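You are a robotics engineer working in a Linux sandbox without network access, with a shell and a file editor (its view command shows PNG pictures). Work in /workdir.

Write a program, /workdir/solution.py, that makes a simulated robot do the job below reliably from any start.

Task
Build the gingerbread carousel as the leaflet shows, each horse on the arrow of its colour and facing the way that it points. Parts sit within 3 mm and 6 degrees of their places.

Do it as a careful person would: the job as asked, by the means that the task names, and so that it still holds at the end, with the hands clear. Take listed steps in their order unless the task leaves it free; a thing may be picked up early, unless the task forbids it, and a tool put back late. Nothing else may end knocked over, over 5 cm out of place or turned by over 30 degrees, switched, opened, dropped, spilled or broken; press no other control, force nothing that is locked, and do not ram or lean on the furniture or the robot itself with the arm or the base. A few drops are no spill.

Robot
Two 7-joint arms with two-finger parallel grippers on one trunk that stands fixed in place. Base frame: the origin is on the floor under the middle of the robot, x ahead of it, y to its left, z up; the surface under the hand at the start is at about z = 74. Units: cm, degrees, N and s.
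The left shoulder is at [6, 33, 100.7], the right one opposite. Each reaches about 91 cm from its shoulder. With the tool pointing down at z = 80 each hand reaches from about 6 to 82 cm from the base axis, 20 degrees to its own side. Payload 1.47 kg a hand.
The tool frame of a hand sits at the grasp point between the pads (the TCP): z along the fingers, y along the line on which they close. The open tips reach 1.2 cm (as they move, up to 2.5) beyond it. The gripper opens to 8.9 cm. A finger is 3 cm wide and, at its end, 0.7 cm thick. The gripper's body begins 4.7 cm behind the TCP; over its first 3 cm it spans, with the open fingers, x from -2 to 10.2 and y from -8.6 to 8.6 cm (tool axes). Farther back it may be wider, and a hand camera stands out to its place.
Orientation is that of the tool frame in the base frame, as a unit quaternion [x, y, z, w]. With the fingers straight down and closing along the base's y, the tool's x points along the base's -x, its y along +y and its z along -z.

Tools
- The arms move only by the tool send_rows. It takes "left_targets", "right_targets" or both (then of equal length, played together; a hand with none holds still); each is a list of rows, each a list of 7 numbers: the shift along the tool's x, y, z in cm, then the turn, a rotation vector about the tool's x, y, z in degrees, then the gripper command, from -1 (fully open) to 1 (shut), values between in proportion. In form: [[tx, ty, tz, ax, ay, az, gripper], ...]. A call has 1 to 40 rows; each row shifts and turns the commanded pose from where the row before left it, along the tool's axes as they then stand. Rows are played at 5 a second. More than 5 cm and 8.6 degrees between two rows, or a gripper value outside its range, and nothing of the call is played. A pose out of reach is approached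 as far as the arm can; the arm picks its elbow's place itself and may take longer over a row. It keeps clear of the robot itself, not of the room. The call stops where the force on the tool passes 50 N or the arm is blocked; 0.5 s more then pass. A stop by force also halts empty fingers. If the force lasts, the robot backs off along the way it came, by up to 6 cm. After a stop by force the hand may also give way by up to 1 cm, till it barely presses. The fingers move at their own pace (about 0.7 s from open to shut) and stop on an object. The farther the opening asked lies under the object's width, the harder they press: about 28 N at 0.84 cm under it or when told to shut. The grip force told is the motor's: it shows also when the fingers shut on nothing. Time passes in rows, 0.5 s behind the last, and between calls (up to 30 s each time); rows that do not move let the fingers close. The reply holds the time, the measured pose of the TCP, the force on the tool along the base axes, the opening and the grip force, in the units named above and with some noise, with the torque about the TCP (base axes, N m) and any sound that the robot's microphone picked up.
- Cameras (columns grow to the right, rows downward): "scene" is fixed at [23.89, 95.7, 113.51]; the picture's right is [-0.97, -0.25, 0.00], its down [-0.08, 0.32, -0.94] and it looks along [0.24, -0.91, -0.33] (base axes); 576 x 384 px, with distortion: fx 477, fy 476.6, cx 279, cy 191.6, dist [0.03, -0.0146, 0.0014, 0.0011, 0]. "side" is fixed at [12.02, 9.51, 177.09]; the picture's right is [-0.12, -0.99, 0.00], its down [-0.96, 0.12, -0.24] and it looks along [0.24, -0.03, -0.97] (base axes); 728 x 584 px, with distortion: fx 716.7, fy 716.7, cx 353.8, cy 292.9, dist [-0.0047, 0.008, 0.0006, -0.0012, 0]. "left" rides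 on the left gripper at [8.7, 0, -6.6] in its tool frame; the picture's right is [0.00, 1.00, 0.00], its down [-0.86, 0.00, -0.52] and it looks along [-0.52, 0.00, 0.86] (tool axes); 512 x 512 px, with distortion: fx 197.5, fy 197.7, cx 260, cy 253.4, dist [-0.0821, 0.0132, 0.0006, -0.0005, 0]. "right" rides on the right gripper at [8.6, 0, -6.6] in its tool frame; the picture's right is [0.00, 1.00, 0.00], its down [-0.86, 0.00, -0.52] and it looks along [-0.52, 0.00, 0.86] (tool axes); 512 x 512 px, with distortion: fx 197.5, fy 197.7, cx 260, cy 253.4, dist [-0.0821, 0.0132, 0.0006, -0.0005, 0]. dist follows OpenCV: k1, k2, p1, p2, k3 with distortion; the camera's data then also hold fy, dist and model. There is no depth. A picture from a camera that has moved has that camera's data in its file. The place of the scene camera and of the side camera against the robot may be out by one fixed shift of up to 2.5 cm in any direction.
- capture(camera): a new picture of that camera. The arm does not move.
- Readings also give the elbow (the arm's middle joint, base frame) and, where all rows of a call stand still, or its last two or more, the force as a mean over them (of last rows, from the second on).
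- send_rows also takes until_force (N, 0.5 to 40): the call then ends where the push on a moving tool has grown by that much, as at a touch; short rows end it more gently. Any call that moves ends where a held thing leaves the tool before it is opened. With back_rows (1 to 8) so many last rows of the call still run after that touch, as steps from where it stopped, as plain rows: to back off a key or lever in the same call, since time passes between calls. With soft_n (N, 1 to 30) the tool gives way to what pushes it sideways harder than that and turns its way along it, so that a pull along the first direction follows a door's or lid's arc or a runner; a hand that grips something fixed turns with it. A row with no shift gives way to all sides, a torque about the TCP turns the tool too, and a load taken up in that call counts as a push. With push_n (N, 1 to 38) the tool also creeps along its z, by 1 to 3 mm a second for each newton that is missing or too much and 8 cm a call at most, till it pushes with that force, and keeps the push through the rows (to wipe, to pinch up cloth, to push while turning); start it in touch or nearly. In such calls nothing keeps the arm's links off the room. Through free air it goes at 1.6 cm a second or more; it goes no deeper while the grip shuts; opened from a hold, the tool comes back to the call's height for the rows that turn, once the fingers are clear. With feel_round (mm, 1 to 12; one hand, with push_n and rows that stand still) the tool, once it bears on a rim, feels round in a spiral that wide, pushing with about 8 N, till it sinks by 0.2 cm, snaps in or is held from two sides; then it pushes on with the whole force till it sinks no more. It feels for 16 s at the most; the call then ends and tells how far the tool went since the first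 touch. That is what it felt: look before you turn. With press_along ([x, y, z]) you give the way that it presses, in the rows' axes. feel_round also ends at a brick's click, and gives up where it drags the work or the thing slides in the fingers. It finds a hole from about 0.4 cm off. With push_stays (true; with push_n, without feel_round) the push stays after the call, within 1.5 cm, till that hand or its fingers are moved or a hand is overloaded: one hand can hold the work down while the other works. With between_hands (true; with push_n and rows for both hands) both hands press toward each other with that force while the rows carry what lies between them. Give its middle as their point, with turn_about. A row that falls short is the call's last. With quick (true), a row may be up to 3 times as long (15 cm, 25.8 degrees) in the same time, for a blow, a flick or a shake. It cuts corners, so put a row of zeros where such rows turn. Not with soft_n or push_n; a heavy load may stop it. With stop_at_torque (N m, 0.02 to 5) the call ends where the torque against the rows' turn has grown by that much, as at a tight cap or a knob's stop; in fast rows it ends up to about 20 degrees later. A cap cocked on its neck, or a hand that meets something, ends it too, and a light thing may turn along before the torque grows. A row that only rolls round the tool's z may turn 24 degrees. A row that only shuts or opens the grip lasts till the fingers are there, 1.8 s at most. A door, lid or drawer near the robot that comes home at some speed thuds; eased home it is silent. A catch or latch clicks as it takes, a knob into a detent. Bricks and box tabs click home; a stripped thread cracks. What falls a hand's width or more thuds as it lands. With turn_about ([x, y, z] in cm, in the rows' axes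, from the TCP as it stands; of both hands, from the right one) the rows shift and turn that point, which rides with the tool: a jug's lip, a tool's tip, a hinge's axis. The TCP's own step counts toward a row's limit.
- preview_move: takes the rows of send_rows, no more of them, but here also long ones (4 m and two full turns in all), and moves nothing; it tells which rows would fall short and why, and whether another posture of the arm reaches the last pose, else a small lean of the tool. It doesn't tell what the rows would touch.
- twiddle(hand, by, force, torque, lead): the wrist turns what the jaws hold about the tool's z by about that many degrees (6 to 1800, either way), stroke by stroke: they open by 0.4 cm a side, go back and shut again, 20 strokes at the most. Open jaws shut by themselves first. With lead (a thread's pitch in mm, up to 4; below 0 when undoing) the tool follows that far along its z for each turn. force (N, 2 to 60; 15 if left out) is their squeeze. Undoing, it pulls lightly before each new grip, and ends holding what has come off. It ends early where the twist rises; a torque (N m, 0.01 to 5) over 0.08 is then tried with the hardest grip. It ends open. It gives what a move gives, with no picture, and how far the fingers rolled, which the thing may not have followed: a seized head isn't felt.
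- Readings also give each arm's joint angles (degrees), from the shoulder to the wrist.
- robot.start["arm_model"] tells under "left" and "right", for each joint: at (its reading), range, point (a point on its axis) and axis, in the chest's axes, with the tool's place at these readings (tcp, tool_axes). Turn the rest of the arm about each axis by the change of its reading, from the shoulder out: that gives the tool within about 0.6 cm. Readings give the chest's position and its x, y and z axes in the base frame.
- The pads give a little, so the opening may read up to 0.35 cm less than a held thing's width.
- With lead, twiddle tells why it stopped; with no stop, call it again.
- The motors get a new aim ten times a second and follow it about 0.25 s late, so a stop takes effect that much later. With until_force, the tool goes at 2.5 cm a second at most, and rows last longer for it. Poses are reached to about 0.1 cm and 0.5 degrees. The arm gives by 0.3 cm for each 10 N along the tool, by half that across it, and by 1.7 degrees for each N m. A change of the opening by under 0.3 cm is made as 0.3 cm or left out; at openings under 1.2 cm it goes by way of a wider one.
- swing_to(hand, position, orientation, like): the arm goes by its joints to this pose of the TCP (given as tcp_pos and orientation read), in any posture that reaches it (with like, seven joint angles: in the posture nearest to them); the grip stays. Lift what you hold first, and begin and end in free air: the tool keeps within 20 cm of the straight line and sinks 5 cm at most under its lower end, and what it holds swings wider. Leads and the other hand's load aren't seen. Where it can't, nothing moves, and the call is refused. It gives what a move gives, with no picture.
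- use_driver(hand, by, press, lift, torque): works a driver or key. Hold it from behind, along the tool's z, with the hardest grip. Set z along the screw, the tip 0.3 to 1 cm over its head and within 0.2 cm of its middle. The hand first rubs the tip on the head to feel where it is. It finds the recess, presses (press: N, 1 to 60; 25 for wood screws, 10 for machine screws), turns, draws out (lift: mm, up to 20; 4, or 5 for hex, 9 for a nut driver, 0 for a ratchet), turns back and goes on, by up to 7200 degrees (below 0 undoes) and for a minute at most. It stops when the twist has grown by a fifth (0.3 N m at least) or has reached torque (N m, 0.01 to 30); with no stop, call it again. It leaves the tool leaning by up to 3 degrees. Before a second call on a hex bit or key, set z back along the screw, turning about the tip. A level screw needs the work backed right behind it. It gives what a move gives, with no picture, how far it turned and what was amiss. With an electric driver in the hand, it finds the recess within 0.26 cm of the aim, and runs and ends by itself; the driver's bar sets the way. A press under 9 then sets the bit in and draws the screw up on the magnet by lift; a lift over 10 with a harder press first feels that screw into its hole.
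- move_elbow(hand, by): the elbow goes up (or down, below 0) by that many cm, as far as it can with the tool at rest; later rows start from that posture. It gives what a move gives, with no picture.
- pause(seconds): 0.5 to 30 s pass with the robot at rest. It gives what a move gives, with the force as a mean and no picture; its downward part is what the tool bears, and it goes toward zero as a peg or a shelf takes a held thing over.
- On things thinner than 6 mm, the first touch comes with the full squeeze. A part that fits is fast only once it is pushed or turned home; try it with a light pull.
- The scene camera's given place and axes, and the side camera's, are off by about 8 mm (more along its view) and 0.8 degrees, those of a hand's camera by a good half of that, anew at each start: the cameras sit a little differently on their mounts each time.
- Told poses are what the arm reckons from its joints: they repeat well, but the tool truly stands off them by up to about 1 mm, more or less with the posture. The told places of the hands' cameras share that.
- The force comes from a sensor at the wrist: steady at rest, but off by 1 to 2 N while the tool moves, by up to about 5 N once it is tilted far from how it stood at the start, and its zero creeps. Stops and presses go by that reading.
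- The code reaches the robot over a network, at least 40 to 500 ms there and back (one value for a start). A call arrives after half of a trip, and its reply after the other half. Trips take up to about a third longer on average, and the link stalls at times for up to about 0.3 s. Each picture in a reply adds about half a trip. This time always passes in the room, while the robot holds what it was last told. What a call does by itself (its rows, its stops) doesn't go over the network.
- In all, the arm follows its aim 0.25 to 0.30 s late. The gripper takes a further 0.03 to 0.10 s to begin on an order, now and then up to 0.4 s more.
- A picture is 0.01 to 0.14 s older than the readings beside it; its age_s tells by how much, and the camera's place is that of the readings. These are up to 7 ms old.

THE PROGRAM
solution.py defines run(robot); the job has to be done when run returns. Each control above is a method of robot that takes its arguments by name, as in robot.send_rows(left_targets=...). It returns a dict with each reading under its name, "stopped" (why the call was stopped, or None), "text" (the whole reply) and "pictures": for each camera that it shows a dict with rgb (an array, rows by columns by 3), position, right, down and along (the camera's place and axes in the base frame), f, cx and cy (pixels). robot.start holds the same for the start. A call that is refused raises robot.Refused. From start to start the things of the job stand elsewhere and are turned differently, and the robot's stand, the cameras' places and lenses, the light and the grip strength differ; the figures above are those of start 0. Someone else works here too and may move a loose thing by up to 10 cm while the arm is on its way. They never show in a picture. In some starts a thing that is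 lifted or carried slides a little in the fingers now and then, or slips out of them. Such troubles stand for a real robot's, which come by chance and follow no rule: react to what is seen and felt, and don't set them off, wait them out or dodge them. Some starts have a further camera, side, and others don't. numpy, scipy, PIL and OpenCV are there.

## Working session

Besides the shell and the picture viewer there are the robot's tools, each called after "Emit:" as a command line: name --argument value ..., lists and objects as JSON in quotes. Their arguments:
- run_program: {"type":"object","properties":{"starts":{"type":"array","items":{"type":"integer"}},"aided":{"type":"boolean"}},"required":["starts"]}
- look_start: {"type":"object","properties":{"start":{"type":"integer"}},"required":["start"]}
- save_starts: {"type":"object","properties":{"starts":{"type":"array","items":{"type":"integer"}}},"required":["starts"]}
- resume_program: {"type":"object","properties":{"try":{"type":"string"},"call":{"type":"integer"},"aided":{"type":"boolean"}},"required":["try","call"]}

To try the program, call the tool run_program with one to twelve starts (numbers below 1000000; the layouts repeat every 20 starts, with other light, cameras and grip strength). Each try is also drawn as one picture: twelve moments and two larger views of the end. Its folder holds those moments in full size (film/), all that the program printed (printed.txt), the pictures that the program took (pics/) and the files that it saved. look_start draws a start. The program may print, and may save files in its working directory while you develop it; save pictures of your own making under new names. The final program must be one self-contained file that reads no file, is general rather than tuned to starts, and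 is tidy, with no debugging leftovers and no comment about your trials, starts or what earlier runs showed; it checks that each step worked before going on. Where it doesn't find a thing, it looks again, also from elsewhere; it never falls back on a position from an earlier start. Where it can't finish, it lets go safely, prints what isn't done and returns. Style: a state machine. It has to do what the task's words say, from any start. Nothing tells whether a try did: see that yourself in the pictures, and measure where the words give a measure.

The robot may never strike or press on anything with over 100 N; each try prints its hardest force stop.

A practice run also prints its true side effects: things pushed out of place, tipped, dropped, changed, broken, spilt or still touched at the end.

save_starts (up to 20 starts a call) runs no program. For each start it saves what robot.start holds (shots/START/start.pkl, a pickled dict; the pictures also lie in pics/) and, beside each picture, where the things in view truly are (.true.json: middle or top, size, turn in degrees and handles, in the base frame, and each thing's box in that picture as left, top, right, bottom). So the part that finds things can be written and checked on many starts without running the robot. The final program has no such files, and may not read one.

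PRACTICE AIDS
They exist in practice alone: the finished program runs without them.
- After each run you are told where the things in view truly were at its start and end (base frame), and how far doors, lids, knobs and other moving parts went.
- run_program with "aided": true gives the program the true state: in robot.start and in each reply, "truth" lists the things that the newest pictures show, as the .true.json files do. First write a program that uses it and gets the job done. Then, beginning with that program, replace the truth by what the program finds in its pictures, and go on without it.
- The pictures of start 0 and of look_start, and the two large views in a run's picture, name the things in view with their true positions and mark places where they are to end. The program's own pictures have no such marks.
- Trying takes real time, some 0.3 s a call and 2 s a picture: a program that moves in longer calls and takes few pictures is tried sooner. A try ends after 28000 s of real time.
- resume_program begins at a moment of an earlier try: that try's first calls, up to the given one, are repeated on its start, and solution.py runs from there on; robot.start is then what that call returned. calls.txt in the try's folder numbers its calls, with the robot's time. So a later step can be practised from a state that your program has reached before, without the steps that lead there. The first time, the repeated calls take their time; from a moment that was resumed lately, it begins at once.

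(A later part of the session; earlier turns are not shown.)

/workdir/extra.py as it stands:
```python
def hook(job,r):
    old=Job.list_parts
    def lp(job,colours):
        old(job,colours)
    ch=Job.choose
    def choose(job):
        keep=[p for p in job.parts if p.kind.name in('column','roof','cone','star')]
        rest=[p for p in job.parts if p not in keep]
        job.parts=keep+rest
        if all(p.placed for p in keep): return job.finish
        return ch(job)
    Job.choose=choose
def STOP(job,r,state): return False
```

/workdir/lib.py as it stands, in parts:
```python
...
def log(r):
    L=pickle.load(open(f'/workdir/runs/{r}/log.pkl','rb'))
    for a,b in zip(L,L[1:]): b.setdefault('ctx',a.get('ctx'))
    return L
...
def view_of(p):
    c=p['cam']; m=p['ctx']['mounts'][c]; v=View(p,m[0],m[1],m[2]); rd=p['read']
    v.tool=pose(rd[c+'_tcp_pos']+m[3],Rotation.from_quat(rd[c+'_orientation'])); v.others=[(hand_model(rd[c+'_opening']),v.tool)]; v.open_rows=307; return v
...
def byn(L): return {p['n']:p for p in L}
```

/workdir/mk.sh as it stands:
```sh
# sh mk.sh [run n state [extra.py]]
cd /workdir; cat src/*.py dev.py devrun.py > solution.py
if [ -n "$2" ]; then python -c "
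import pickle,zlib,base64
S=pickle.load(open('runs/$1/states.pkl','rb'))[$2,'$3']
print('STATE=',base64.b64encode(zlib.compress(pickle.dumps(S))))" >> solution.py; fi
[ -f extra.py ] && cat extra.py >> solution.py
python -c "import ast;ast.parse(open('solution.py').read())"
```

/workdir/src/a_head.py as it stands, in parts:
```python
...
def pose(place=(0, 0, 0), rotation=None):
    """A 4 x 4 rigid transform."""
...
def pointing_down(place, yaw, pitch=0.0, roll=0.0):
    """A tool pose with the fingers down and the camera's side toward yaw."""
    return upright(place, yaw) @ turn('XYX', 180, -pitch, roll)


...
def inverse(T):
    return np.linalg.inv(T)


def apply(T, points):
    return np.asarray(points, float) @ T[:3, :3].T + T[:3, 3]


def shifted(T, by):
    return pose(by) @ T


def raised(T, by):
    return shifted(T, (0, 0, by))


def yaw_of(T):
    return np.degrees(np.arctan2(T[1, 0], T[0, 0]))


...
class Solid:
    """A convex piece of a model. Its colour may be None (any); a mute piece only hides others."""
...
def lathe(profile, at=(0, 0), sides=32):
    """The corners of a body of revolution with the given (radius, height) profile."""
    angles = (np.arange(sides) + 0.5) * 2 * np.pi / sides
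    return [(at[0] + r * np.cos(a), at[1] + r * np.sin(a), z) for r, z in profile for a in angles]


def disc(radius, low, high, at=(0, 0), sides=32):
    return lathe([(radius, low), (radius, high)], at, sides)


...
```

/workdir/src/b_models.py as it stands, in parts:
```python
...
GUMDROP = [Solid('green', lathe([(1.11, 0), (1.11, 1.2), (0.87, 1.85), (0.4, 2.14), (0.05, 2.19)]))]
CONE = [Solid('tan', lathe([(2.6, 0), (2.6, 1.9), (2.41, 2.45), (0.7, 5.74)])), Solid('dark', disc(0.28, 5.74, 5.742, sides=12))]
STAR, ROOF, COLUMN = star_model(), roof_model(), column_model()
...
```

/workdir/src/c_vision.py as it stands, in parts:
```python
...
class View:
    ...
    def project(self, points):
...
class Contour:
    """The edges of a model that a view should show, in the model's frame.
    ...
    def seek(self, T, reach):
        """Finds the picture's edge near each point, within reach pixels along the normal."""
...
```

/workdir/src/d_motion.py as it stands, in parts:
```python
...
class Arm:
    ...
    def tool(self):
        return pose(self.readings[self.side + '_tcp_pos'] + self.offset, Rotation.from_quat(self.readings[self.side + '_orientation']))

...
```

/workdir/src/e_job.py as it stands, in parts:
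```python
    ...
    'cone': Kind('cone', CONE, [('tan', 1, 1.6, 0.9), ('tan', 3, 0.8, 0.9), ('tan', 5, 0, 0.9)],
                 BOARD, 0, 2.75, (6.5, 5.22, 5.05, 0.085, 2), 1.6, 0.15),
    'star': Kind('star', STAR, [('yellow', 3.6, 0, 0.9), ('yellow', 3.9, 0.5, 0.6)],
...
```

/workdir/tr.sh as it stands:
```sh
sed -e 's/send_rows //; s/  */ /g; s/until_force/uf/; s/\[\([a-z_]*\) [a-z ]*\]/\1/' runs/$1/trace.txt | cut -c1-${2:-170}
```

View /workdir/v/c.png

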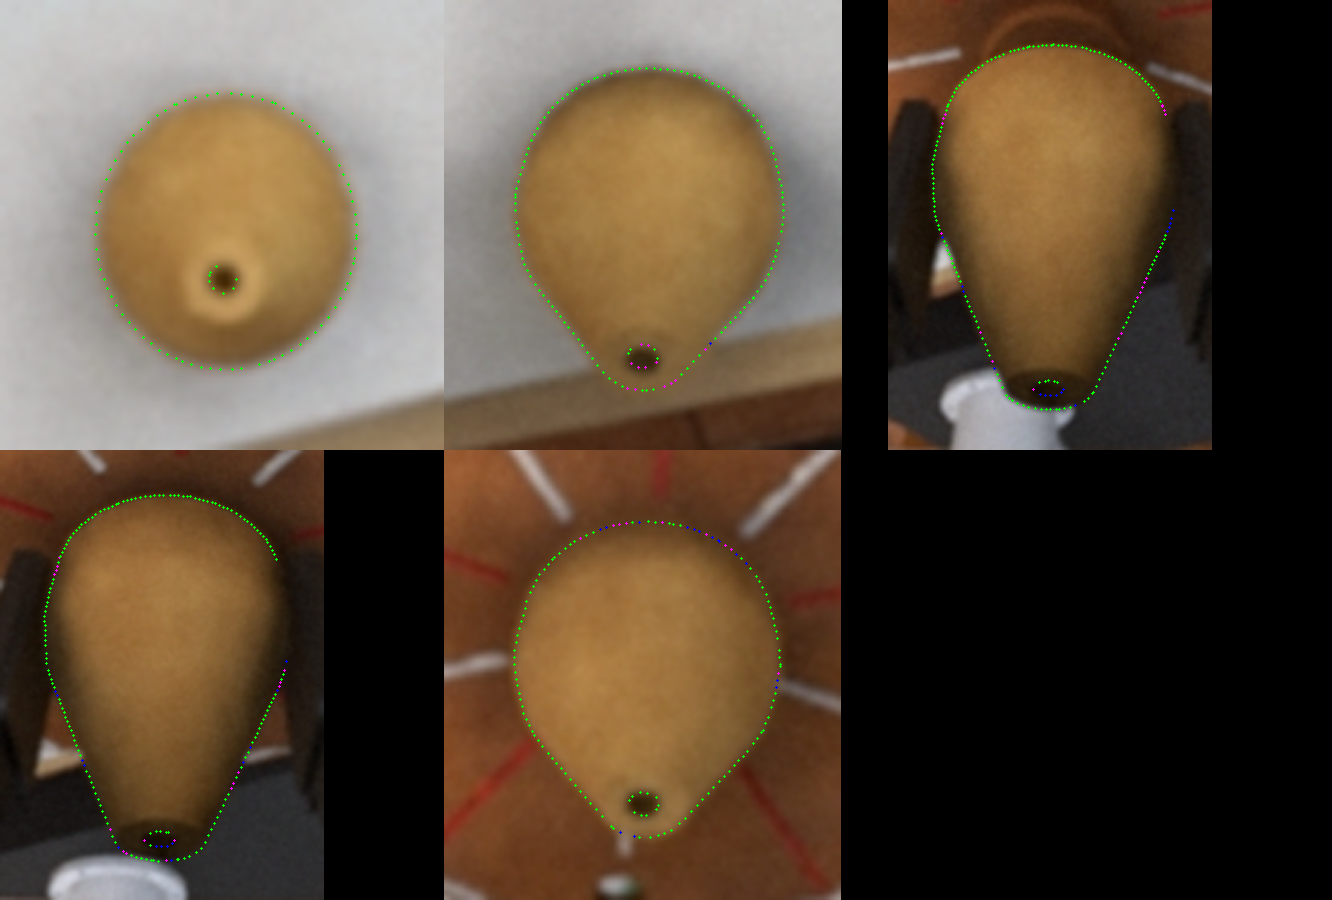

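```bash
cd /workdir && cat > t.py <<'E'
from lib import *
L=byn(log('022_start1'))
V={n:view_of(L[n]) for n in (90,92,100,105,109)}
base=L[92]['ctx']['base']
P0=[f['pose'] for f in L[92]['fits'] if f['name']=='cone'][0].copy(); P0[2,3]=base[2,3]-3.0
roof=[f['pose'] for f in L[109]['fits'] if f['name']=='roof'][0]
tool_pick=pointing_down(np.array([32.77,27.14,78.15])+L[100]['ctx']['mounts']['left'][3],yaw_of(L[100]['ctx']['before']['d']['grasp'] ) *0+345)
def model(x): return [Solid('tan',lathe([(x[0],0),(x[1],x[2]),(x[3],x[4]),(x[5],x[6])])),Solid('dark',disc(x[7],x[6],x[6]+.002,sides=12))]
def poses(y):
    A=shifted(P0,y[8:11]); g=inverse(tool_pick)@A; g[1,3]=0
    return {90:A,92:A,100:V[100].tool@pose(y[11:14])@g,105:V[105].tool@pose(y[14:17])@g,109:shifted(raised(roof,.85),y[17:20])}
y=np.r_[2.62,2.63,1.3,2.44,2.15,.72,5.45,.26,np.zeros(12)]
sig=np.array([.2,.2,.03]+[.04,.04,.03]*2+[.1,.1,.03])
for it in range(6):
    M=model(y); P=poses(y); data=[]
    for n in V:
        c=Contour(V[n],M,P[n]); c.seek(P[n],3 if it<2 else 2); data.append((n,c.found,c.weight,np.array([k=='dark' for k in c.colours])))
    def res(y):
        M=model(y); P=poses(y); out=[]
        for n,found,w,dark in data:
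            for piece,sel in((M[0],~dark),(M[1],dark)):
                h=ConvexHull(V[n].project(apply(P[n],piece.points))).equations
                e=(found[sel]@h[:,:2].T+h[:,2]).max(1); out.append(np.sqrt(w[sel])*np.sign(e)*np.sqrt(np.log1p((e/.6)**2))*.5)
        return np.r_[np.concatenate(out),y[8:]/sig]
    r=least_squares(res,y,x_scale=.1); y=r.x; print(y,r.cost)
E
python t.py
```

```text
[ 2.577  2.621  1.44   2.437  2.2    0.712  5.568  0.258 -0.042  0.017 -0.008  0.024  0.049  0.015  0.033  0.061  0.004 -0.046 -0.024 -0.001] 28.804004076836193
[ 2.58   2.618  1.455  2.44   2.196  0.702  5.573  0.253 -0.042  0.017 -0.006  0.023  0.049  0.015  0.034  0.062  0.002 -0.049 -0.024 -0.001] 23.161679779213507
[ 2.58   2.618  1.44   2.433  2.21   0.703  5.573  0.254 -0.043  0.017 -0.007  0.023  0.051  0.015  0.034  0.062  0.001 -0.048 -0.025 -0.001] 20.19862079501788
[ 2.58   2.617  1.44   2.43   2.216  0.703  5.575  0.254 -0.043  0.017 -0.008  0.022  0.05   0.016  0.033  0.061  0.001 -0.048 -0.025 -0.001] 20.462601497520513
[ 2.58   2.617  1.444  2.431  2.218  0.704  5.573  0.255 -0.043  0.017 -0.008  0.022  0.05   0.016  0.034  0.061  0.002 -0.046 -0.025 -0.001] 19.95338998226294
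[ 2.58   2.617  1.445  2.431  2.218  0.703  5.575  0.254 -0.043  0.016 -0.008  0.022  0.05   0.015  0.033  0.061  0.003 -0.046 -0.026 -0.001] 20.01095173860863
```

```bash
cd /workdir && python - <<'E'
p='src/b_models.py'; s=open(p).read()
s=s.replace("lathe([(2.6, 0), (2.6, 1.9), (2.41, 2.45), (0.7, 5.74)])), Solid('dark', disc(0.28, 5.74, 5.742, sides=12))","lathe([(2.6, 0), (2.6, 1.5), (2.43, 2.2), (0.7, 5.6)])), Solid('dark', disc(0.27, 5.6, 5.602, sides=12))")
open(p,'w').write(s)
p='src/e_job.py'; s=open(p).read()
s=s.replace("BOARD, 0, 2.75, (6.5, 5.22, 5.05, 0.085, 2)","BOARD, 0, 2.65, (6.5, 5.22, 4.95, 0.085, 2)").replace("12.99","12.85")
open(p,'w').write(s)
E
rm extra.py; sh mk.sh
```

```text
(no output)
```

Emit:
run_program --starts '[22]'

```text
start 22: the program ran to its end; ended at 981 s after 454 calls; force stops 0; side effects: none; picture: runs/023_start22/film.png
truly, at the start (base frame, cm): gingerbread base middle [48.6, 12.7, 76.9], turned -90.0 degrees; pink gingerbread horse middle [51.8, -20.5, 79.0], turned -180.0 degrees; blue gingerbread horse middle [51.7, -4.9, 79.0], turned 0.0 degrees; green gingerbread horse middle [51.8, -25.7, 79.0], turned 0.0 degrees; yellow gingerbread horse middle [51.7, -10.1, 79.0], turned -180.0 degrees; purple gingerbread horse middle [51.8, -15.3, 79.0], turned 0.0 degrees; wafer column middle [34.1, 29.1, 80.8], turned -90.0 degrees; candy stick middle [37.2, -9.0, 82.6], turned -90.0 degrees; gumdrop middle [31.9, 23.0, 76.5], turned -90.0 degrees; candy stick middle [37.2, -13.6, 82.6], turned -90.0 degrees; gumdrop middle [31.9, 17.8, 76.5], turned -90.0 degrees; candy stick middle [37.3, -18.2, 82.6], turned -90.0 degrees; gumdrop middle [31.9, 12.6, 76.5], turned -90.0 degrees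; candy stick middle [37.3, -22.8, 82.6], turned -90.0 degrees; gumdrop middle [32.0, 7.4, 76.5], turned -90.0 degrees; candy stick middle [37.3, -27.4, 82.6], turned -90.0 degrees
truly, at the end (base frame, cm): gingerbread base middle [48.6, 12.7, 76.9], turned -90.0 degrees; pink gingerbread horse middle [42.3, 12.7, 79.8], turned -90.0 degrees; blue gingerbread horse middle [46.7, 6.6, 79.8], turned -18.0 degrees; green gingerbread horse middle [53.8, 9.0, 79.8], turned 53.0 degrees; yellow gingerbread horse middle [53.8, 16.5, 79.8], turned 127.0 degrees; purple gingerbread horse middle [46.6, 18.8, 79.8], turned -162.0 degrees; wafer column middle [48.6, 12.7, 82.2], turned -105.0 degrees; candy stick middle [51.0, 20.1, 82.6], turned -44.0 degrees; gumdrop middle [51.2, 5.3, 88.3], turned -137.0 degrees; candy stick middle [42.3, 17.2, 82.6], turned -60.0 degrees; gumdrop middle [42.4, 17.3, 88.3], turned -14.0 degrees; candy stick middle [56.4, 12.7, 82.6], turned -45.0 degrees; gumdrop middle [56.4, 12.7, 88.3], turned 75.0 degrees; candy stick middle [42.4, 8.1, 82.6], turned -90.0 degrees; gumdrop middle [51.1, 20.1, 88.3], turned -33.0 degrees; candy stick middle [51.1, 5.3, 82.6], turned -59.0 degrees
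Stopped: the cone was not found
Not done: cone, star
real 2008 s
```

Emit:
run_program --starts '[23]'

```text
start 23: the program ran to its end; ended at 826 s after 458 calls; force stops 0; side effects: ginger cone broken; ginger star is still touched; picture: runs/024_start23/film.png
truly, at the start (base frame, cm): gingerbread base middle [43.3, 17.2, 76.9], turned -91.0 degrees; pink gingerbread horse middle [45.9, -16.0, 79.0], turned 179.0 degrees; blue gingerbread horse middle [46.1, -0.4, 79.0], turned -1.0 degrees; green gingerbread horse middle [45.8, -21.2, 79.0], turned -1.0 degrees; yellow gingerbread horse middle [46.0, -5.6, 79.0], turned 179.0 degrees; purple gingerbread horse middle [46.0, -10.8, 79.0], turned -1.0 degrees; wafer column middle [29.0, 33.9, 80.8], turned -91.0 degrees; candy stick middle [31.5, -4.3, 82.6], turned -91.0 degrees; gumdrop middle [26.7, 27.8, 76.5], turned -91.0 degrees; candy stick middle [31.5, -8.9, 82.6], turned -91.0 degrees; gumdrop middle [26.7, 22.6, 76.5], turned -91.0 degrees; candy stick middle [31.4, -13.5, 82.6], turned -91.0 degrees; gumdrop middle [26.6, 17.4, 76.5], turned -91.0 degrees; candy stick middle [31.4, -18.1, 82.6], turned -91.0 degrees; gumdrop middle [26.5, 12.2, 76.5], turned -91.0 degrees; candy stick middle [31.3, -22.7, 82.6], turned -91.0 degrees
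truly, at the end (base frame, cm): gingerbread base middle [43.3, 17.2, 76.9], turned -91.0 degrees; pink gingerbread horse middle [36.9, 17.3, 79.8], turned -91.0 degrees; blue gingerbread horse middle [41.3, 11.1, 79.8], turned -19.0 degrees; green gingerbread horse middle [48.4, 13.4, 79.8], turned 53.0 degrees; yellow gingerbread horse middle [48.6, 20.9, 79.8], turned 125.0 degrees; purple gingerbread horse middle [41.4, 23.3, 79.8], turned -163.0 degrees; wafer column middle [43.3, 17.2, 82.2], turned -122.0 degrees; candy stick middle [45.8, 24.6, 82.6], turned -45.0 degrees; gumdrop middle [45.7, 9.9, 88.3], turned -135.0 degrees; candy stick middle [37.0, 21.9, 82.6], turned -45.0 degrees; gumdrop middle [37.0, 21.9, 88.2], turned 0.0 degrees; candy stick middle [51.1, 17.2, 82.6], turned -46.0 degrees; gumdrop middle [51.2, 17.2, 88.3], turned 77.0 degrees; candy stick middle [36.9, 12.7, 82.6], turned -61.0 degrees; gumdrop middle [45.7, 24.6, 88.2], turned -31.0 degrees; candy stick middle [45.6, 9.8, 82.6], turned -59.0 degrees
Stopped: something broke
Not done: star
real 1297 s
```

```bash
cd /workdir && sh tr.sh 024_start23 230 | sed -n '/cone left\|cone right/,$p' | cut -c1-230 | head -120
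```

```text
== choose gumdrop -> approach n 405 cpu 0.1 cone left 31 331
#406 t738.7 approach left 3 [45.62, 9.77, 96.91] e(0.04 0.06 -0.01) F[0.3, -0.1, -0.1] o3.44 g0.1 
#407 t740.7 approach swing_to left 0 [26.16, 41.65, 96.96] e(-19.42 31.94 0.04) F[0.1, -0.3, -0.2] o3.44 g0.1 
 fit cone sup 1.00 n 90 [ 0.076 0.022 0.001 0. 0. -0.11 0.01 ] rel [-15.488 26.185 -2.995] yaw 0.8 tilt 0.0
#409 t743.4 approach left 8 [27.9, 43.4, 84.57] e(-0.01 -0.04 -0.02) F[0.7, 0.2, 0.0] o6.44 g0.0 
 fit cone sup 1.00 n 150 [-0.004 -0.05 -0.006 0. 0. -1.122 0.004] rel [-15.491 26.135 -3.001] yaw -0.3 tilt 0.0
 fit cone sup 1.00 n 241 [ 0.012 -0.032 0.022 0. 0. -2.07 0. ] rel [-15.476 26.153 -2.973] yaw -1.2 tilt 0.0
== approach cone -> take n 410 cpu 1.0 
#411 t747.8 take left 15 {'uf': 4} [27.88, 43.43, 78.03] e(-0.04 0.02 -0.03) F[0.2, 0.1, 0.2] o6.44 g0.0 
#412 t748.8 take left 1 [27.88, 43.43, 78.03] e(-0.04 0.02 -0.03) F[0.3, 0.1, 0.0] o5.24 g0.1 
#413 t750.2 take left 2 [27.88, 43.43, 78.03] e(-0.04 0.02 -0.03) F[0.2, 0.1, 0.0] o5.16 g0.3 
#414 t751.9 take left 2 [27.88, 43.42, 78.02] e(-0.04 0.01 -0.04) F[0.3, 0.0, -0.3] o5.16 g2.2 
== take cone -> carry n 414 cpu 0.0 grasp [0.032 0. 2.612] tilt 0.1
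#415 t757.7 carry left 26 [43.22, 17.21, 93.9] e(0.00 0.03 -0.04) F[-0.1, -0.2, -0.1] o5.16 g2.2 
#416 t758.7 carry left 2 {'uf': 3} [43.2, 17.19, 93.95] e(-0.02 0.01 0.01) F[0.3, -0.2, -0.4] o5.16 g2.7 
== carry cone -> line_up n 416 cpu 0.0 
 fit cone sup 0.81 n 223 [-0.096 -0.002 0.01 -0.049 -0.46 0.144 0.024] rel [-0.11 0.057 12.947] yaw -60.9 tilt 0.4
 fit cone sup 0.79 n 224 [-0.066 -0.003 0.062 -0.051 2.696 -0.283 0.032] rel [-0.15 0.079 12.996] yaw -60.5 tilt 3.2
 fit roof sup 0.95 n 951 [ 0.015 0.021 -0.03 -0.067 -0.066 -0.008 -0.008] rel [0.092 0.043 7.97 ] yaw -0.3 tilt 0.1
 fit roof sup 0.95 n 954 [ 0. 0. -0. 0. 0. -0. -0.008] rel [0.068 0.032 7.97 ] yaw -0.3 tilt 0.1
== line_up cone -> enter n 417 cpu 1.2 grasp [-0.075 -0.001 2.623] tilt 0.4
#418 t762.1 enter left 7 [43.4, 17.23, 91.88] e(0.01 0.06 -0.04) m(-0.00 0.05 0.46) F[0.1, 0.0, -0.4] o5.16 g1.8 
#419 t763.4 enter left 3 [43.44, 17.24, 91.79] e(0.06 0.11 0.02) m(0.05 0.07 0.37) F[0.4, 0.1, -0.3] o5.16 g2.1 
#420 t764.4 enter left 2 [43.34, 17.11, 91.69] e(0.01 0.04 -0.01) m(-0.04 -0.06 0.27) F[0.5, -0.1, -0.2] o5.16 g2.1 
#421 t765.4 enter left 2 [43.42, 17.15, 91.64] e(0.05 0.03 -0.09) m(0.04 -0.02 0.22) F[0.5, -0.1, -0.3] o5.16 g2.4 
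#422 t767.6 enter left 8 {'uf': 2.5} [43.38, 17.19, 90.81] e(0.01 0.07 -0.11) m(-0.00 0.02 -0.61) F[0.2, 0.2, -0.9] o5.16 g1.9 
 fit cone sup 0.75 n 220 [-0.042 0.007 0.088 -0.309 -1.218 0.331 0.054] rel [-0.011 0.077 9.72 ] yaw -61.2 tilt 1.4
 fit cone sup 0.82 n 222 [-0.031 0.005 0.056 -0.334 2.642 0.191 0.068] rel [-0.068 0.111 9.76 ] yaw -61.2 tilt 4.5
== enter cone -> enter n 423 cpu 0.7 miss [-0.136 0.08 -0.66 ] grasp [-0.213 0.011 2.669] tilt 4.7
#424 t770.5 enter left 7 [43.34, 17.36, 91.93] e(0.01 0.02 -0.05) m(-0.18 0.25 0.46) F[0.2, -0.2, -0.1] o5.16 g2.3 
#425 t771.7 enter left 3 [43.33, 17.35, 91.69] e(0.01 0.03 -0.14) m(0.00 0.16 0.21) F[0.4, 0.2, -0.1] o5.16 g2.0 
#426 t774.1 enter left 8 {'uf': 2.5} [43.38, 17.4, 90.93] e(0.06 0.08 -0.08) m(0.05 0.21 -0.55) F[-0.2, -0.3, 0.0] o5.16 g2.0 
 fit cone sup 0.59 n 220 [ 0. -0.011 0.022 0.204 -0.794 0.409 0.05 ] rel [0.112 0.264 9.852] yaw -61.4 tilt 1.0
 fit cone sup 0.84 n 216 [ 0.097 -0.029 0.01 -0.303 1.614 -1.505 0.057] rel [-0.001 0.316 9.905] yaw -59.8 tilt 9.5
== enter cone -> enter n 427 cpu 0.7 miss [-0.067 0.284 -0.514] grasp [-0.353 0.002 2.625] tilt 14.1
#428 t777.1 enter left 8 [43.0, 17.39, 91.85] e(0.08 0.08 -0.08) m(-0.45 0.27 0.41) F[0.4, -0.3, -0.3] o5.16 g1.5 
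#429 t778.3 enter left 3 [42.89, 17.33, 91.73] e(0.04 0.08 -0.08) m(-0.17 0.01 0.30) F[0.2, -0.2, -0.2] o5.16 g1.8 
#430 t780.7 enter left 9 {'uf': 2.5} [42.89, 17.34, 90.76] e(0.04 0.09 -0.15) m(-0.17 0.02 -0.67) F[0.4, -0.4, -0.2] o5.16 g2.6 
 fit cone sup 0.78 n 216 [ 0.02 0.007 -0.03 0.082 0.215 -0.567 0.047] rel [-0.091 0.039 9.782] yaw -59.1 tilt 0.3
 fit cone sup 0.77 n 216 [ 0.067 0.007 0.029 0.078 0.963 -0.529 0.035] rel [-0.067 0.025 9.833] yaw -59.1 tilt 0.3
== enter cone -> sink n 431 cpu 0.4 miss [-0.16 0.008 -0.638] grasp [-0.327 0.01 2.596] tilt 13.9
#432 t783.5 sink left 8 {'uf': 3} [42.92, 17.32, 89.78] e(0.07 0.07 -0.14) m(-0.13 -0.01 -1.62) F[0.8, -0.1, -0.5] o5.16 g2.1 
== sink cone -> release n 432 cpu 0.0 miss [-0.13 -0.012 -1.618]
#433 t784.5 release left 1 [42.93, 17.32, 89.78] e(0.08 0.07 -0.14) F[0.7, 0.1, -0.3] o6.44 g0.0 
#434 t786.6 release left 7 [42.85, 17.33, 96.74] e(0.00 0.08 -0.13) F[0.5, 0.1, -0.2] o6.44 g0.1 
== release cone -> check n 434 cpu 0.0 
 fit roof sup 0.96 n 1029 [-0.025 0.055 -0.044 -0.09 0.054 -0.082 0.006] rel [0.052 0.078 7.956] yaw -0.4 tilt 0.1
 fit cone sup 0.83 n 139 [-0.003 0.008 -0.047 -0.215 0.602 0.669 0.008] rel [-0.019 0.064 8.759] yaw -58.8 tilt 0.6
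== check cone -> choose n 435 cpu 0.6 
== choose cone -> approach n 435 cpu 0.0 star left -1 270
#436 t788.5 approach left 3 [42.91, 17.35, 100.2] e(0.06 0.10 -0.13) F[0.4, -0.3, -0.3] o6.44 g0.1 
#437 t790.8 approach swing_to left 0 [24.75, 0.41, 100.37] e(-18.10 -16.84 0.04) F[0.2, -0.2, 0.0] o6.44 g0.1 
 fit star sup 0.96 n 40 [-0.049 -0.044 -0. 0. 0. -0.152 -0.01 ] rel [-11.565 -16.91 -1.583] yaw -0.4 tilt 0.0
#439 t794.0 approach left 11 [31.67, 0.33, 85.67] e(0.07 -0.00 0.00) F[0.3, 0.2, 0.3] o2.04 g0.1 
 fit star sup 0.93 n 70 [ 0.017 0. -0.001 0. 0. -0.205 0.007] rel [-11.548 -16.91 -1.584] yaw -0.6 tilt 0.0
 fit star sup 0.94 n 110 [ 0.004 0.001 -0.016 0. 0. -0.195 0.005] rel [-11.561 -16.91 -1.599] yaw -0.6 tilt 0.0
== approach star -> take n 440 cpu 0.8 
#441 t797.0 take left 8 {'uf': 4} [31.61, 0.35, 82.3] e(0.00 0.01 0.02) F[0.5, 0.1, 0.0] o2.04 g0.1 
#442 t798.0 take left 1 [31.61, 0.36, 82.31] e(0.00 0.02 0.03) F[0.7, 0.4, -0.1] o0.88 g0.0 
#443 t799.4 take left 2 [31.61, 0.36, 82.31] e(0.00 0.02 0.03) F[0.6, 0.1, 0.0] o0.8 g0.6 
#444 t800.9 take left 2 [31.61, 0.35, 82.31] e(0.00 0.01 0.03) F[0.6, 0.2, 0.0] o0.8 g0.0 
#445 t802.3 take left 2 [31.61, 0.36, 82.31] e(0.00 0.02 0.03) F[0.7, 0.4, -0.2] o0.8 g4.2 
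== take star -> carry n 445 cpu 0.0 grasp [0.009 0. 5.529] tilt 0.1
#446 t808.3 carry left 27 [43.26, 17.18, 100.85] e(-0.01 -0.01 -0.01) F[0.3, -0.3, -0.1] o0.8 g4.9 
#447 t809.3 carry left 2 {'uf': 3} [43.25, 17.16, 100.85] e(-0.02 -0.03 -0.01) F[0.4, -0.4, 0.1] o0.8 g5.1 
== carry star -> line_up n 447 cpu 0.0 
 fit star sup 0.69 n 44 [-0.04 -0. -0.009 -0.097 -0.233 -0.562 0.005] rel [-0.025 0.033 16.95 ] yaw -89.9 tilt 0.2
 fit star sup 0.77 n 43 [-0.036 -0.005 0.246 -0.055 -0.051 -0.529 0.01 ] rel [-0.017 0.165 16.897] yaw -90.0 tilt 1.9
 fit roof sup 0.93 n 922 [-0.018 0.02 -0.008 -0.301 0.005 -0.049 0.017] rel [0.059 0.043 7.992] yaw -0.4 tilt 0.3
 fit cone sup 0.80 n 119 [ 0.063 0.046 -0.001 0. 0. 0.013 0.015] rel [0.079 0.023 8.841] yaw -58.7 tilt 0.3
== line_up star -> enter n 448 cpu 0.8 grasp [-0.182 -0. 5.573] tilt 1.9
#449 t812.4 enter left 7 [43.38, 17.15, 98.89] e(0.06 -0.03 -0.01) m(0.05 0.15 0.49) F[0.4, -0.6, 0.1] o0.8 g4.3 
#450 t813.6 enter left 3 [43.33, 17.22, 98.69] e(0.05 0.03 -0.02) m(-0.01 0.06 0.29) F[-0.1, -0.2, 0.0] o0.8 g4.6 
#451 t816.0 enter left 9 {'uf': 2.5} [43.29, 17.23, 97.84] e(0.01 0.04 0.02) m(-0.05 0.07 -0.56) F[0.6, -0.5, -0.4] o0.8 g4.1 
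 fit star sup 0.76 n 31 [-0.004 -0.022 -0. 0.147 -0.023 0.39 0.008] rel [ 0.068 0.098 13.884] yaw -90.2 tilt 0.3
 fit star sup 0.85 n 22 [ 0.025 -0.005 -0.096 0.002 0.757 -0.078 0.029] rel [ 0.037 0.83 13.66 ] yaw -89.8 tilt 10.5
== enter star -> enter n 452 cpu 0.5 miss [-0.037 0.807 -0.782] grasp [-0.926 -0.004 5.774] tilt 12.2
#453 t819.1 enter left 9 [43.33, 17.59, 99.15] e(0.01 -0.04 -0.01) m(0.00 1.17 0.53) F[0.7, -0.8, 0.1] o0.8 g4.2 
#454 t820.3 enter left 3 [43.33, 17.59, 98.95] e(-0.00 -0.07 -0.03) m(-0.02 0.11 0.29) F[0.2, -0.5, -0.1] o0.8 g4.3 
#455 t823.0 enter left 9 {'uf': 2.5} [43.34, 17.54, 98.22] e(0.01 -0.12 0.13) m(-0.01 0.06 -0.44) F[0.3, -0.6, 0.7] o0.8 g4.8 stopped in row 9 (left hand): the force on the tool changed by as much as w 
#456 t824.3 enter left 3 {'uf': 2.5} [43.32, 17.65, 98.19] e(-0.01 -0.01 0.10) m(-0.03 0.17 -0.47) F[0.4, -0.9, 2.8] o0.8 g4.3 
 fit star sup 0.72 n 24 [-0.005 -0.022 -0.017 0.017 -0.017 -0.42 0.069] rel [ 0.077 0.192 13.986] yaw -89.5 tilt 0.3
 fit star sup 0.72 n 29 [ 0.031 0.001 -0.123 -0.136 0.76 -0.988 0.054] rel [ 0.034 0.035 14.101] yaw -89.0 tilt 1.8
== enter star -> sink n 457 cpu 0.6 miss [-0.001 0.169 -0.456] grasp [-0.932 -0.021 5.757] tilt 12.2
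#458 t826.3 sink left 9 {'uf': 3} [43.38, 17.64, 98.07] e(0.05 -0.02 1.16) m(0.06 0.16 -0.58) F[0.4, -0.1, -0.5] o0.8 g4.7 stopped in row 4 (left hand): the force on the tool changed by as much as w ['heard: crash']
 MISHAP something broke
== sink star -> give_up n 458 cpu 0.0 miss [ 0.068 0.151 -0.576]
== give_up star -> None n 458 cpu 0.0 
```

```bash
cd /workdir && grep "^==" runs/023_start22/trace.txt | cut -c1-1200 | grep -v "approach.*take\|sink\|release\|carry.*line_up\|check.*choose" | cut -c1-700 | tail -100
```

```text
== find_base -> calibrate_cameras n 0 cpu 1.4 
== calibrate_cameras -> choose n 46 cpu 48.8 [('yellow horse', ([2.9, -22.8], -180)), ('purple horse', ([3.0, -28.0], 0)), ('pink horse', ([3.0, -33.2], -179)), ('blue horse', ([3.0, -17.6], 0)), ('green horse', ([3.0, -38.4], 0)), ('column', ([-14.6, 16.5], 1)), ('stick', ([-11.5, -21.6], 0)), ('stick', ([-11.5, -26.2], 0)), ('stick', ([-11.4, -30.8], 0)), ('stick', ([-11.5, -35.4], 0)), ('stick', ([-11.5, -40.0], 1)), ('roof', ([0.6, 30.0], 0)), ('gumdrop', ([-16.7, 0.0], 0)), ('gumdrop', ([-16.7, -5.2], 0)), ('gumdrop', ([-16.7, 5.2], 0)), ('gumdrop', ([-16.8, -10.4], 0)), ('gumdrop', ([-16.7, 10.4], 0)), ('cone', ([-15.7, 26.1], 0)), ('star', ([-11.5, -17.0], 1))][(array([ 0.022,  0.035,
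== choose -> approach n 46 cpu 0.0 yellow horse left 0 306
== take yellow horse -> carry n 54 cpu 0.0  grasp [-0.005  0.     5.622] tilt 0.3
== line_up yellow horse -> enter n 57 cpu 0.5  grasp [-0.027  0.021  5.627] tilt 0.2
== choose yellow horse -> approach n 65 cpu 0.0 purple horse left 180 18
== take purple horse -> carry n 76 cpu 0.0  grasp [-0.017  0.     5.617] tilt 0.2
== line_up purple horse -> enter n 79 cpu 0.6  grasp [-0.06   0.022  5.579] tilt 0.1
== choose purple horse -> approach n 89 cpu 0.0 pink horse right 1 90
== take pink horse -> carry n 98 cpu 0.0  grasp [-0.059  0.     5.63 ] tilt 0.2
== line_up pink horse -> enter n 101 cpu 0.5  grasp [ 0.005 -0.022  5.671] tilt 0.2
== choose pink horse -> approach n 109 cpu 0.0 blue horse right 0 -18
== take blue horse -> carry n 118 cpu 0.0  grasp [-0.092  0.     5.588] tilt 0.2
== line_up blue horse -> enter n 121 cpu 1.1  grasp [-0.157 -0.011  5.588] tilt 0.8
== choose blue horse -> approach n 130 cpu 0.0 green horse right 0 54
== take green horse -> carry n 139 cpu 0.0  grasp [-0.041  0.     5.578] tilt 0.3
== line_up green horse -> enter n 142 cpu 0.5  grasp [-0.093 -0.042  5.586] tilt 0.7
== choose green horse -> approach n 152 cpu 0.1 column left 346 331
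== take column -> carry n 160 cpu 0.0  grasp [0.03  0.    8.856] tilt 0.1
== line_up column -> enter n 163 cpu 0.7  grasp [-0.014 -0.045  8.881] tilt 0.3
== choose column -> approach n 171 cpu 0.0 stick left 300 345
== approach stick -> choose n 174 cpu 0.9 
== choose stick -> approach n 174 cpu 0.1 stick left 300 345
== take stick -> carry n 181 cpu 0.0  grasp [-0.036  0.     9.993] tilt 0.2
== line_up stick -> enter n 184 cpu 0.7  grasp [-0.102 -0.049  9.964] tilt 0.3
== choose stick -> approach n 193 cpu 0.1 stick left 300 330
== approach stick -> choose n 196 cpu 0.5 
== choose stick -> approach n 196 cpu 0.0 stick left 300 330
== take stick -> carry n 203 cpu 0.0  grasp [0.002 0.    9.999] tilt 0.1
== line_up stick -> enter n 206 cpu 0.6  grasp [0.001 0.014 9.998] tilt 0.1
== choose stick -> approach n 215 cpu 0.0 stick left 300 345
== approach stick -> choose n 218 cpu 0.6 
== choose stick -> search n 218 cpu 0.0 stick left 300 345
== search stick -> choose n 227 cpu 1.6 [('stick', ([-11.3, -30.7], 0)), ('stick', ([-11.4, -35.4], 0)), ('stick', ([-11.4, -40.0], 1)), ('roof', ([0.5, 30.0], 0)), ('gumdrop', ([-16.8, 0.0], 0)), ('gumdrop', ([-16.7, -5.2], 0)), ('gumdrop', ([-16.8, 5.2], 0)), ('gumdrop', ([-16.7, -10.4], 0)), ('gumdrop', ([-16.8, 10.4], 0)), ('cone', ([-15.8, 26.0], 0)), ('star', ([-11.5, -17.0], 1))][(array([ 0.022,  0.035, -0.523, -0.575, -0.03 ,  0.245]), array([0.013, 0.043, 0.114]), array([0., 0., 0.])), (array([-0.326,  0.125,  0.008, -0.282,  0.29 , -0.296]), array([-0.007,  0.098,  0.193]), array([-0.051,  0.119,  0.137]))][48.591 12.763 78.495]
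== choose stick -> approach n 228 cpu 0.1 stick left 300 345
== take stick -> carry n 235 cpu 0.0  grasp [-0.026  0.     9.98 ] tilt 0.0
== line_up stick -> enter n 238 cpu 0.6  grasp [-0.059  0.004  9.97 ] tilt 0.1
== choose stick -> approach n 249 cpu 0.1 stick right 45 45
== take stick -> carry n 256 cpu 0.0  grasp [-0.077  0.     9.974] tilt 0.3
== line_up stick -> enter n 259 cpu 0.6  grasp [-0.035 -0.039  9.929] tilt 0.3
== choose stick -> approach n 267 cpu 0.0 stick right 16 46
== take stick -> carry n 275 cpu 0.0  grasp [-0.024  0.    10.007] tilt 0.2
== line_up stick -> enter n 278 cpu 0.8  grasp [-0.045 -0.046  9.997] tilt 0.2
== choose stick -> approach n 288 cpu 0.1 roof left 0 0
== take roof -> carry n 295 cpu 0.0  grasp [0.006 0.    3.348] tilt 0.1
== line_up roof -> enter n 299 cpu 2.4  grasp [0.023 0.025 3.356] tilt 0.2
== choose roof -> approach n 307 cpu 0.1 gumdrop left 180 345
== take gumdrop -> carry n 315 cpu 0.0  grasp [-0.014  0.     2.883] tilt 0.2
== line_up gumdrop -> enter n 318 cpu 1.2  grasp [-0.031  0.007  2.88 ] tilt 0.2
== choose gumdrop -> approach n 326 cpu 0.1 gumdrop left 285 345
== take gumdrop -> carry n 335 cpu 0.0  grasp [0.003 0.    2.857] tilt 0.1
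== line_up gumdrop -> enter n 338 cpu 1.3  grasp [-0.005 -0.007  2.859] tilt 0.1
== choose gumdrop -> approach n 346 cpu 0.1 gumdrop left 255 330
== take gumdrop -> carry n 355 cpu 0.0  grasp [0.012 0.    2.847] tilt 0.1
== line_up gumdrop -> enter n 358 cpu 1.2  grasp [-0.016  0.041  2.831] tilt 0.1
== choose gumdrop -> approach n 366 cpu 0.1 gumdrop left 315 330
== take gumdrop -> carry n 374 cpu 0.0  grasp [-0.001  0.     2.788] tilt 0.2
== line_up gumdrop -> enter n 377 cpu 1.4  grasp [-0.02   0.013  2.78 ] tilt 0.2
== choose gumdrop -> approach n 385 cpu 0.1 gumdrop left 15 330
== take gumdrop -> carry n 395 cpu 0.0  grasp [-0.026  0.     2.789] tilt 0.2
== line_up gumdrop -> enter n 398 cpu 1.3  grasp [-0.039 -0.001  2.784] tilt 0.2
== choose gumdrop -> approach n 407 cpu 0.1 cone left 15 330
== take cone -> carry n 419 cpu 0.0  grasp [-0.002  0.     2.63 ] tilt 0.2
== line_up cone -> enter n 422 cpu 1.7  grasp [-0.044 -0.065  2.644] tilt 0.6
== enter cone -> lost n 425 cpu 0.0 miss [ 0.01   0.021 -0.598] grasp [-0.044 -0.065  2.644] tilt 0.6
== lost cone -> choose n 426 cpu 0.0 
== choose cone -> search n 426 cpu 0.0 cone left 16 330
== search cone -> give_up n 454 cpu 2.6 [('cone', None), ('star', ([-11.5, -16.9], 1))][(array([ 0.022,  0.035, -0.523, -0.575, -0.03 ,  0.245]), array([0.013, 0.043, 0.114]), array([0., 0., 0.])), (array([-0.326,  0.125,  0.008, -0.282,  0.29 , -0.296]), array([-0.007,  0.098,  0.193]), array([-0.051,  0.119,  0.137]))][48.609 12.745 78.495]
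== give_up cone -> None n 454 cpu 0.0 
```

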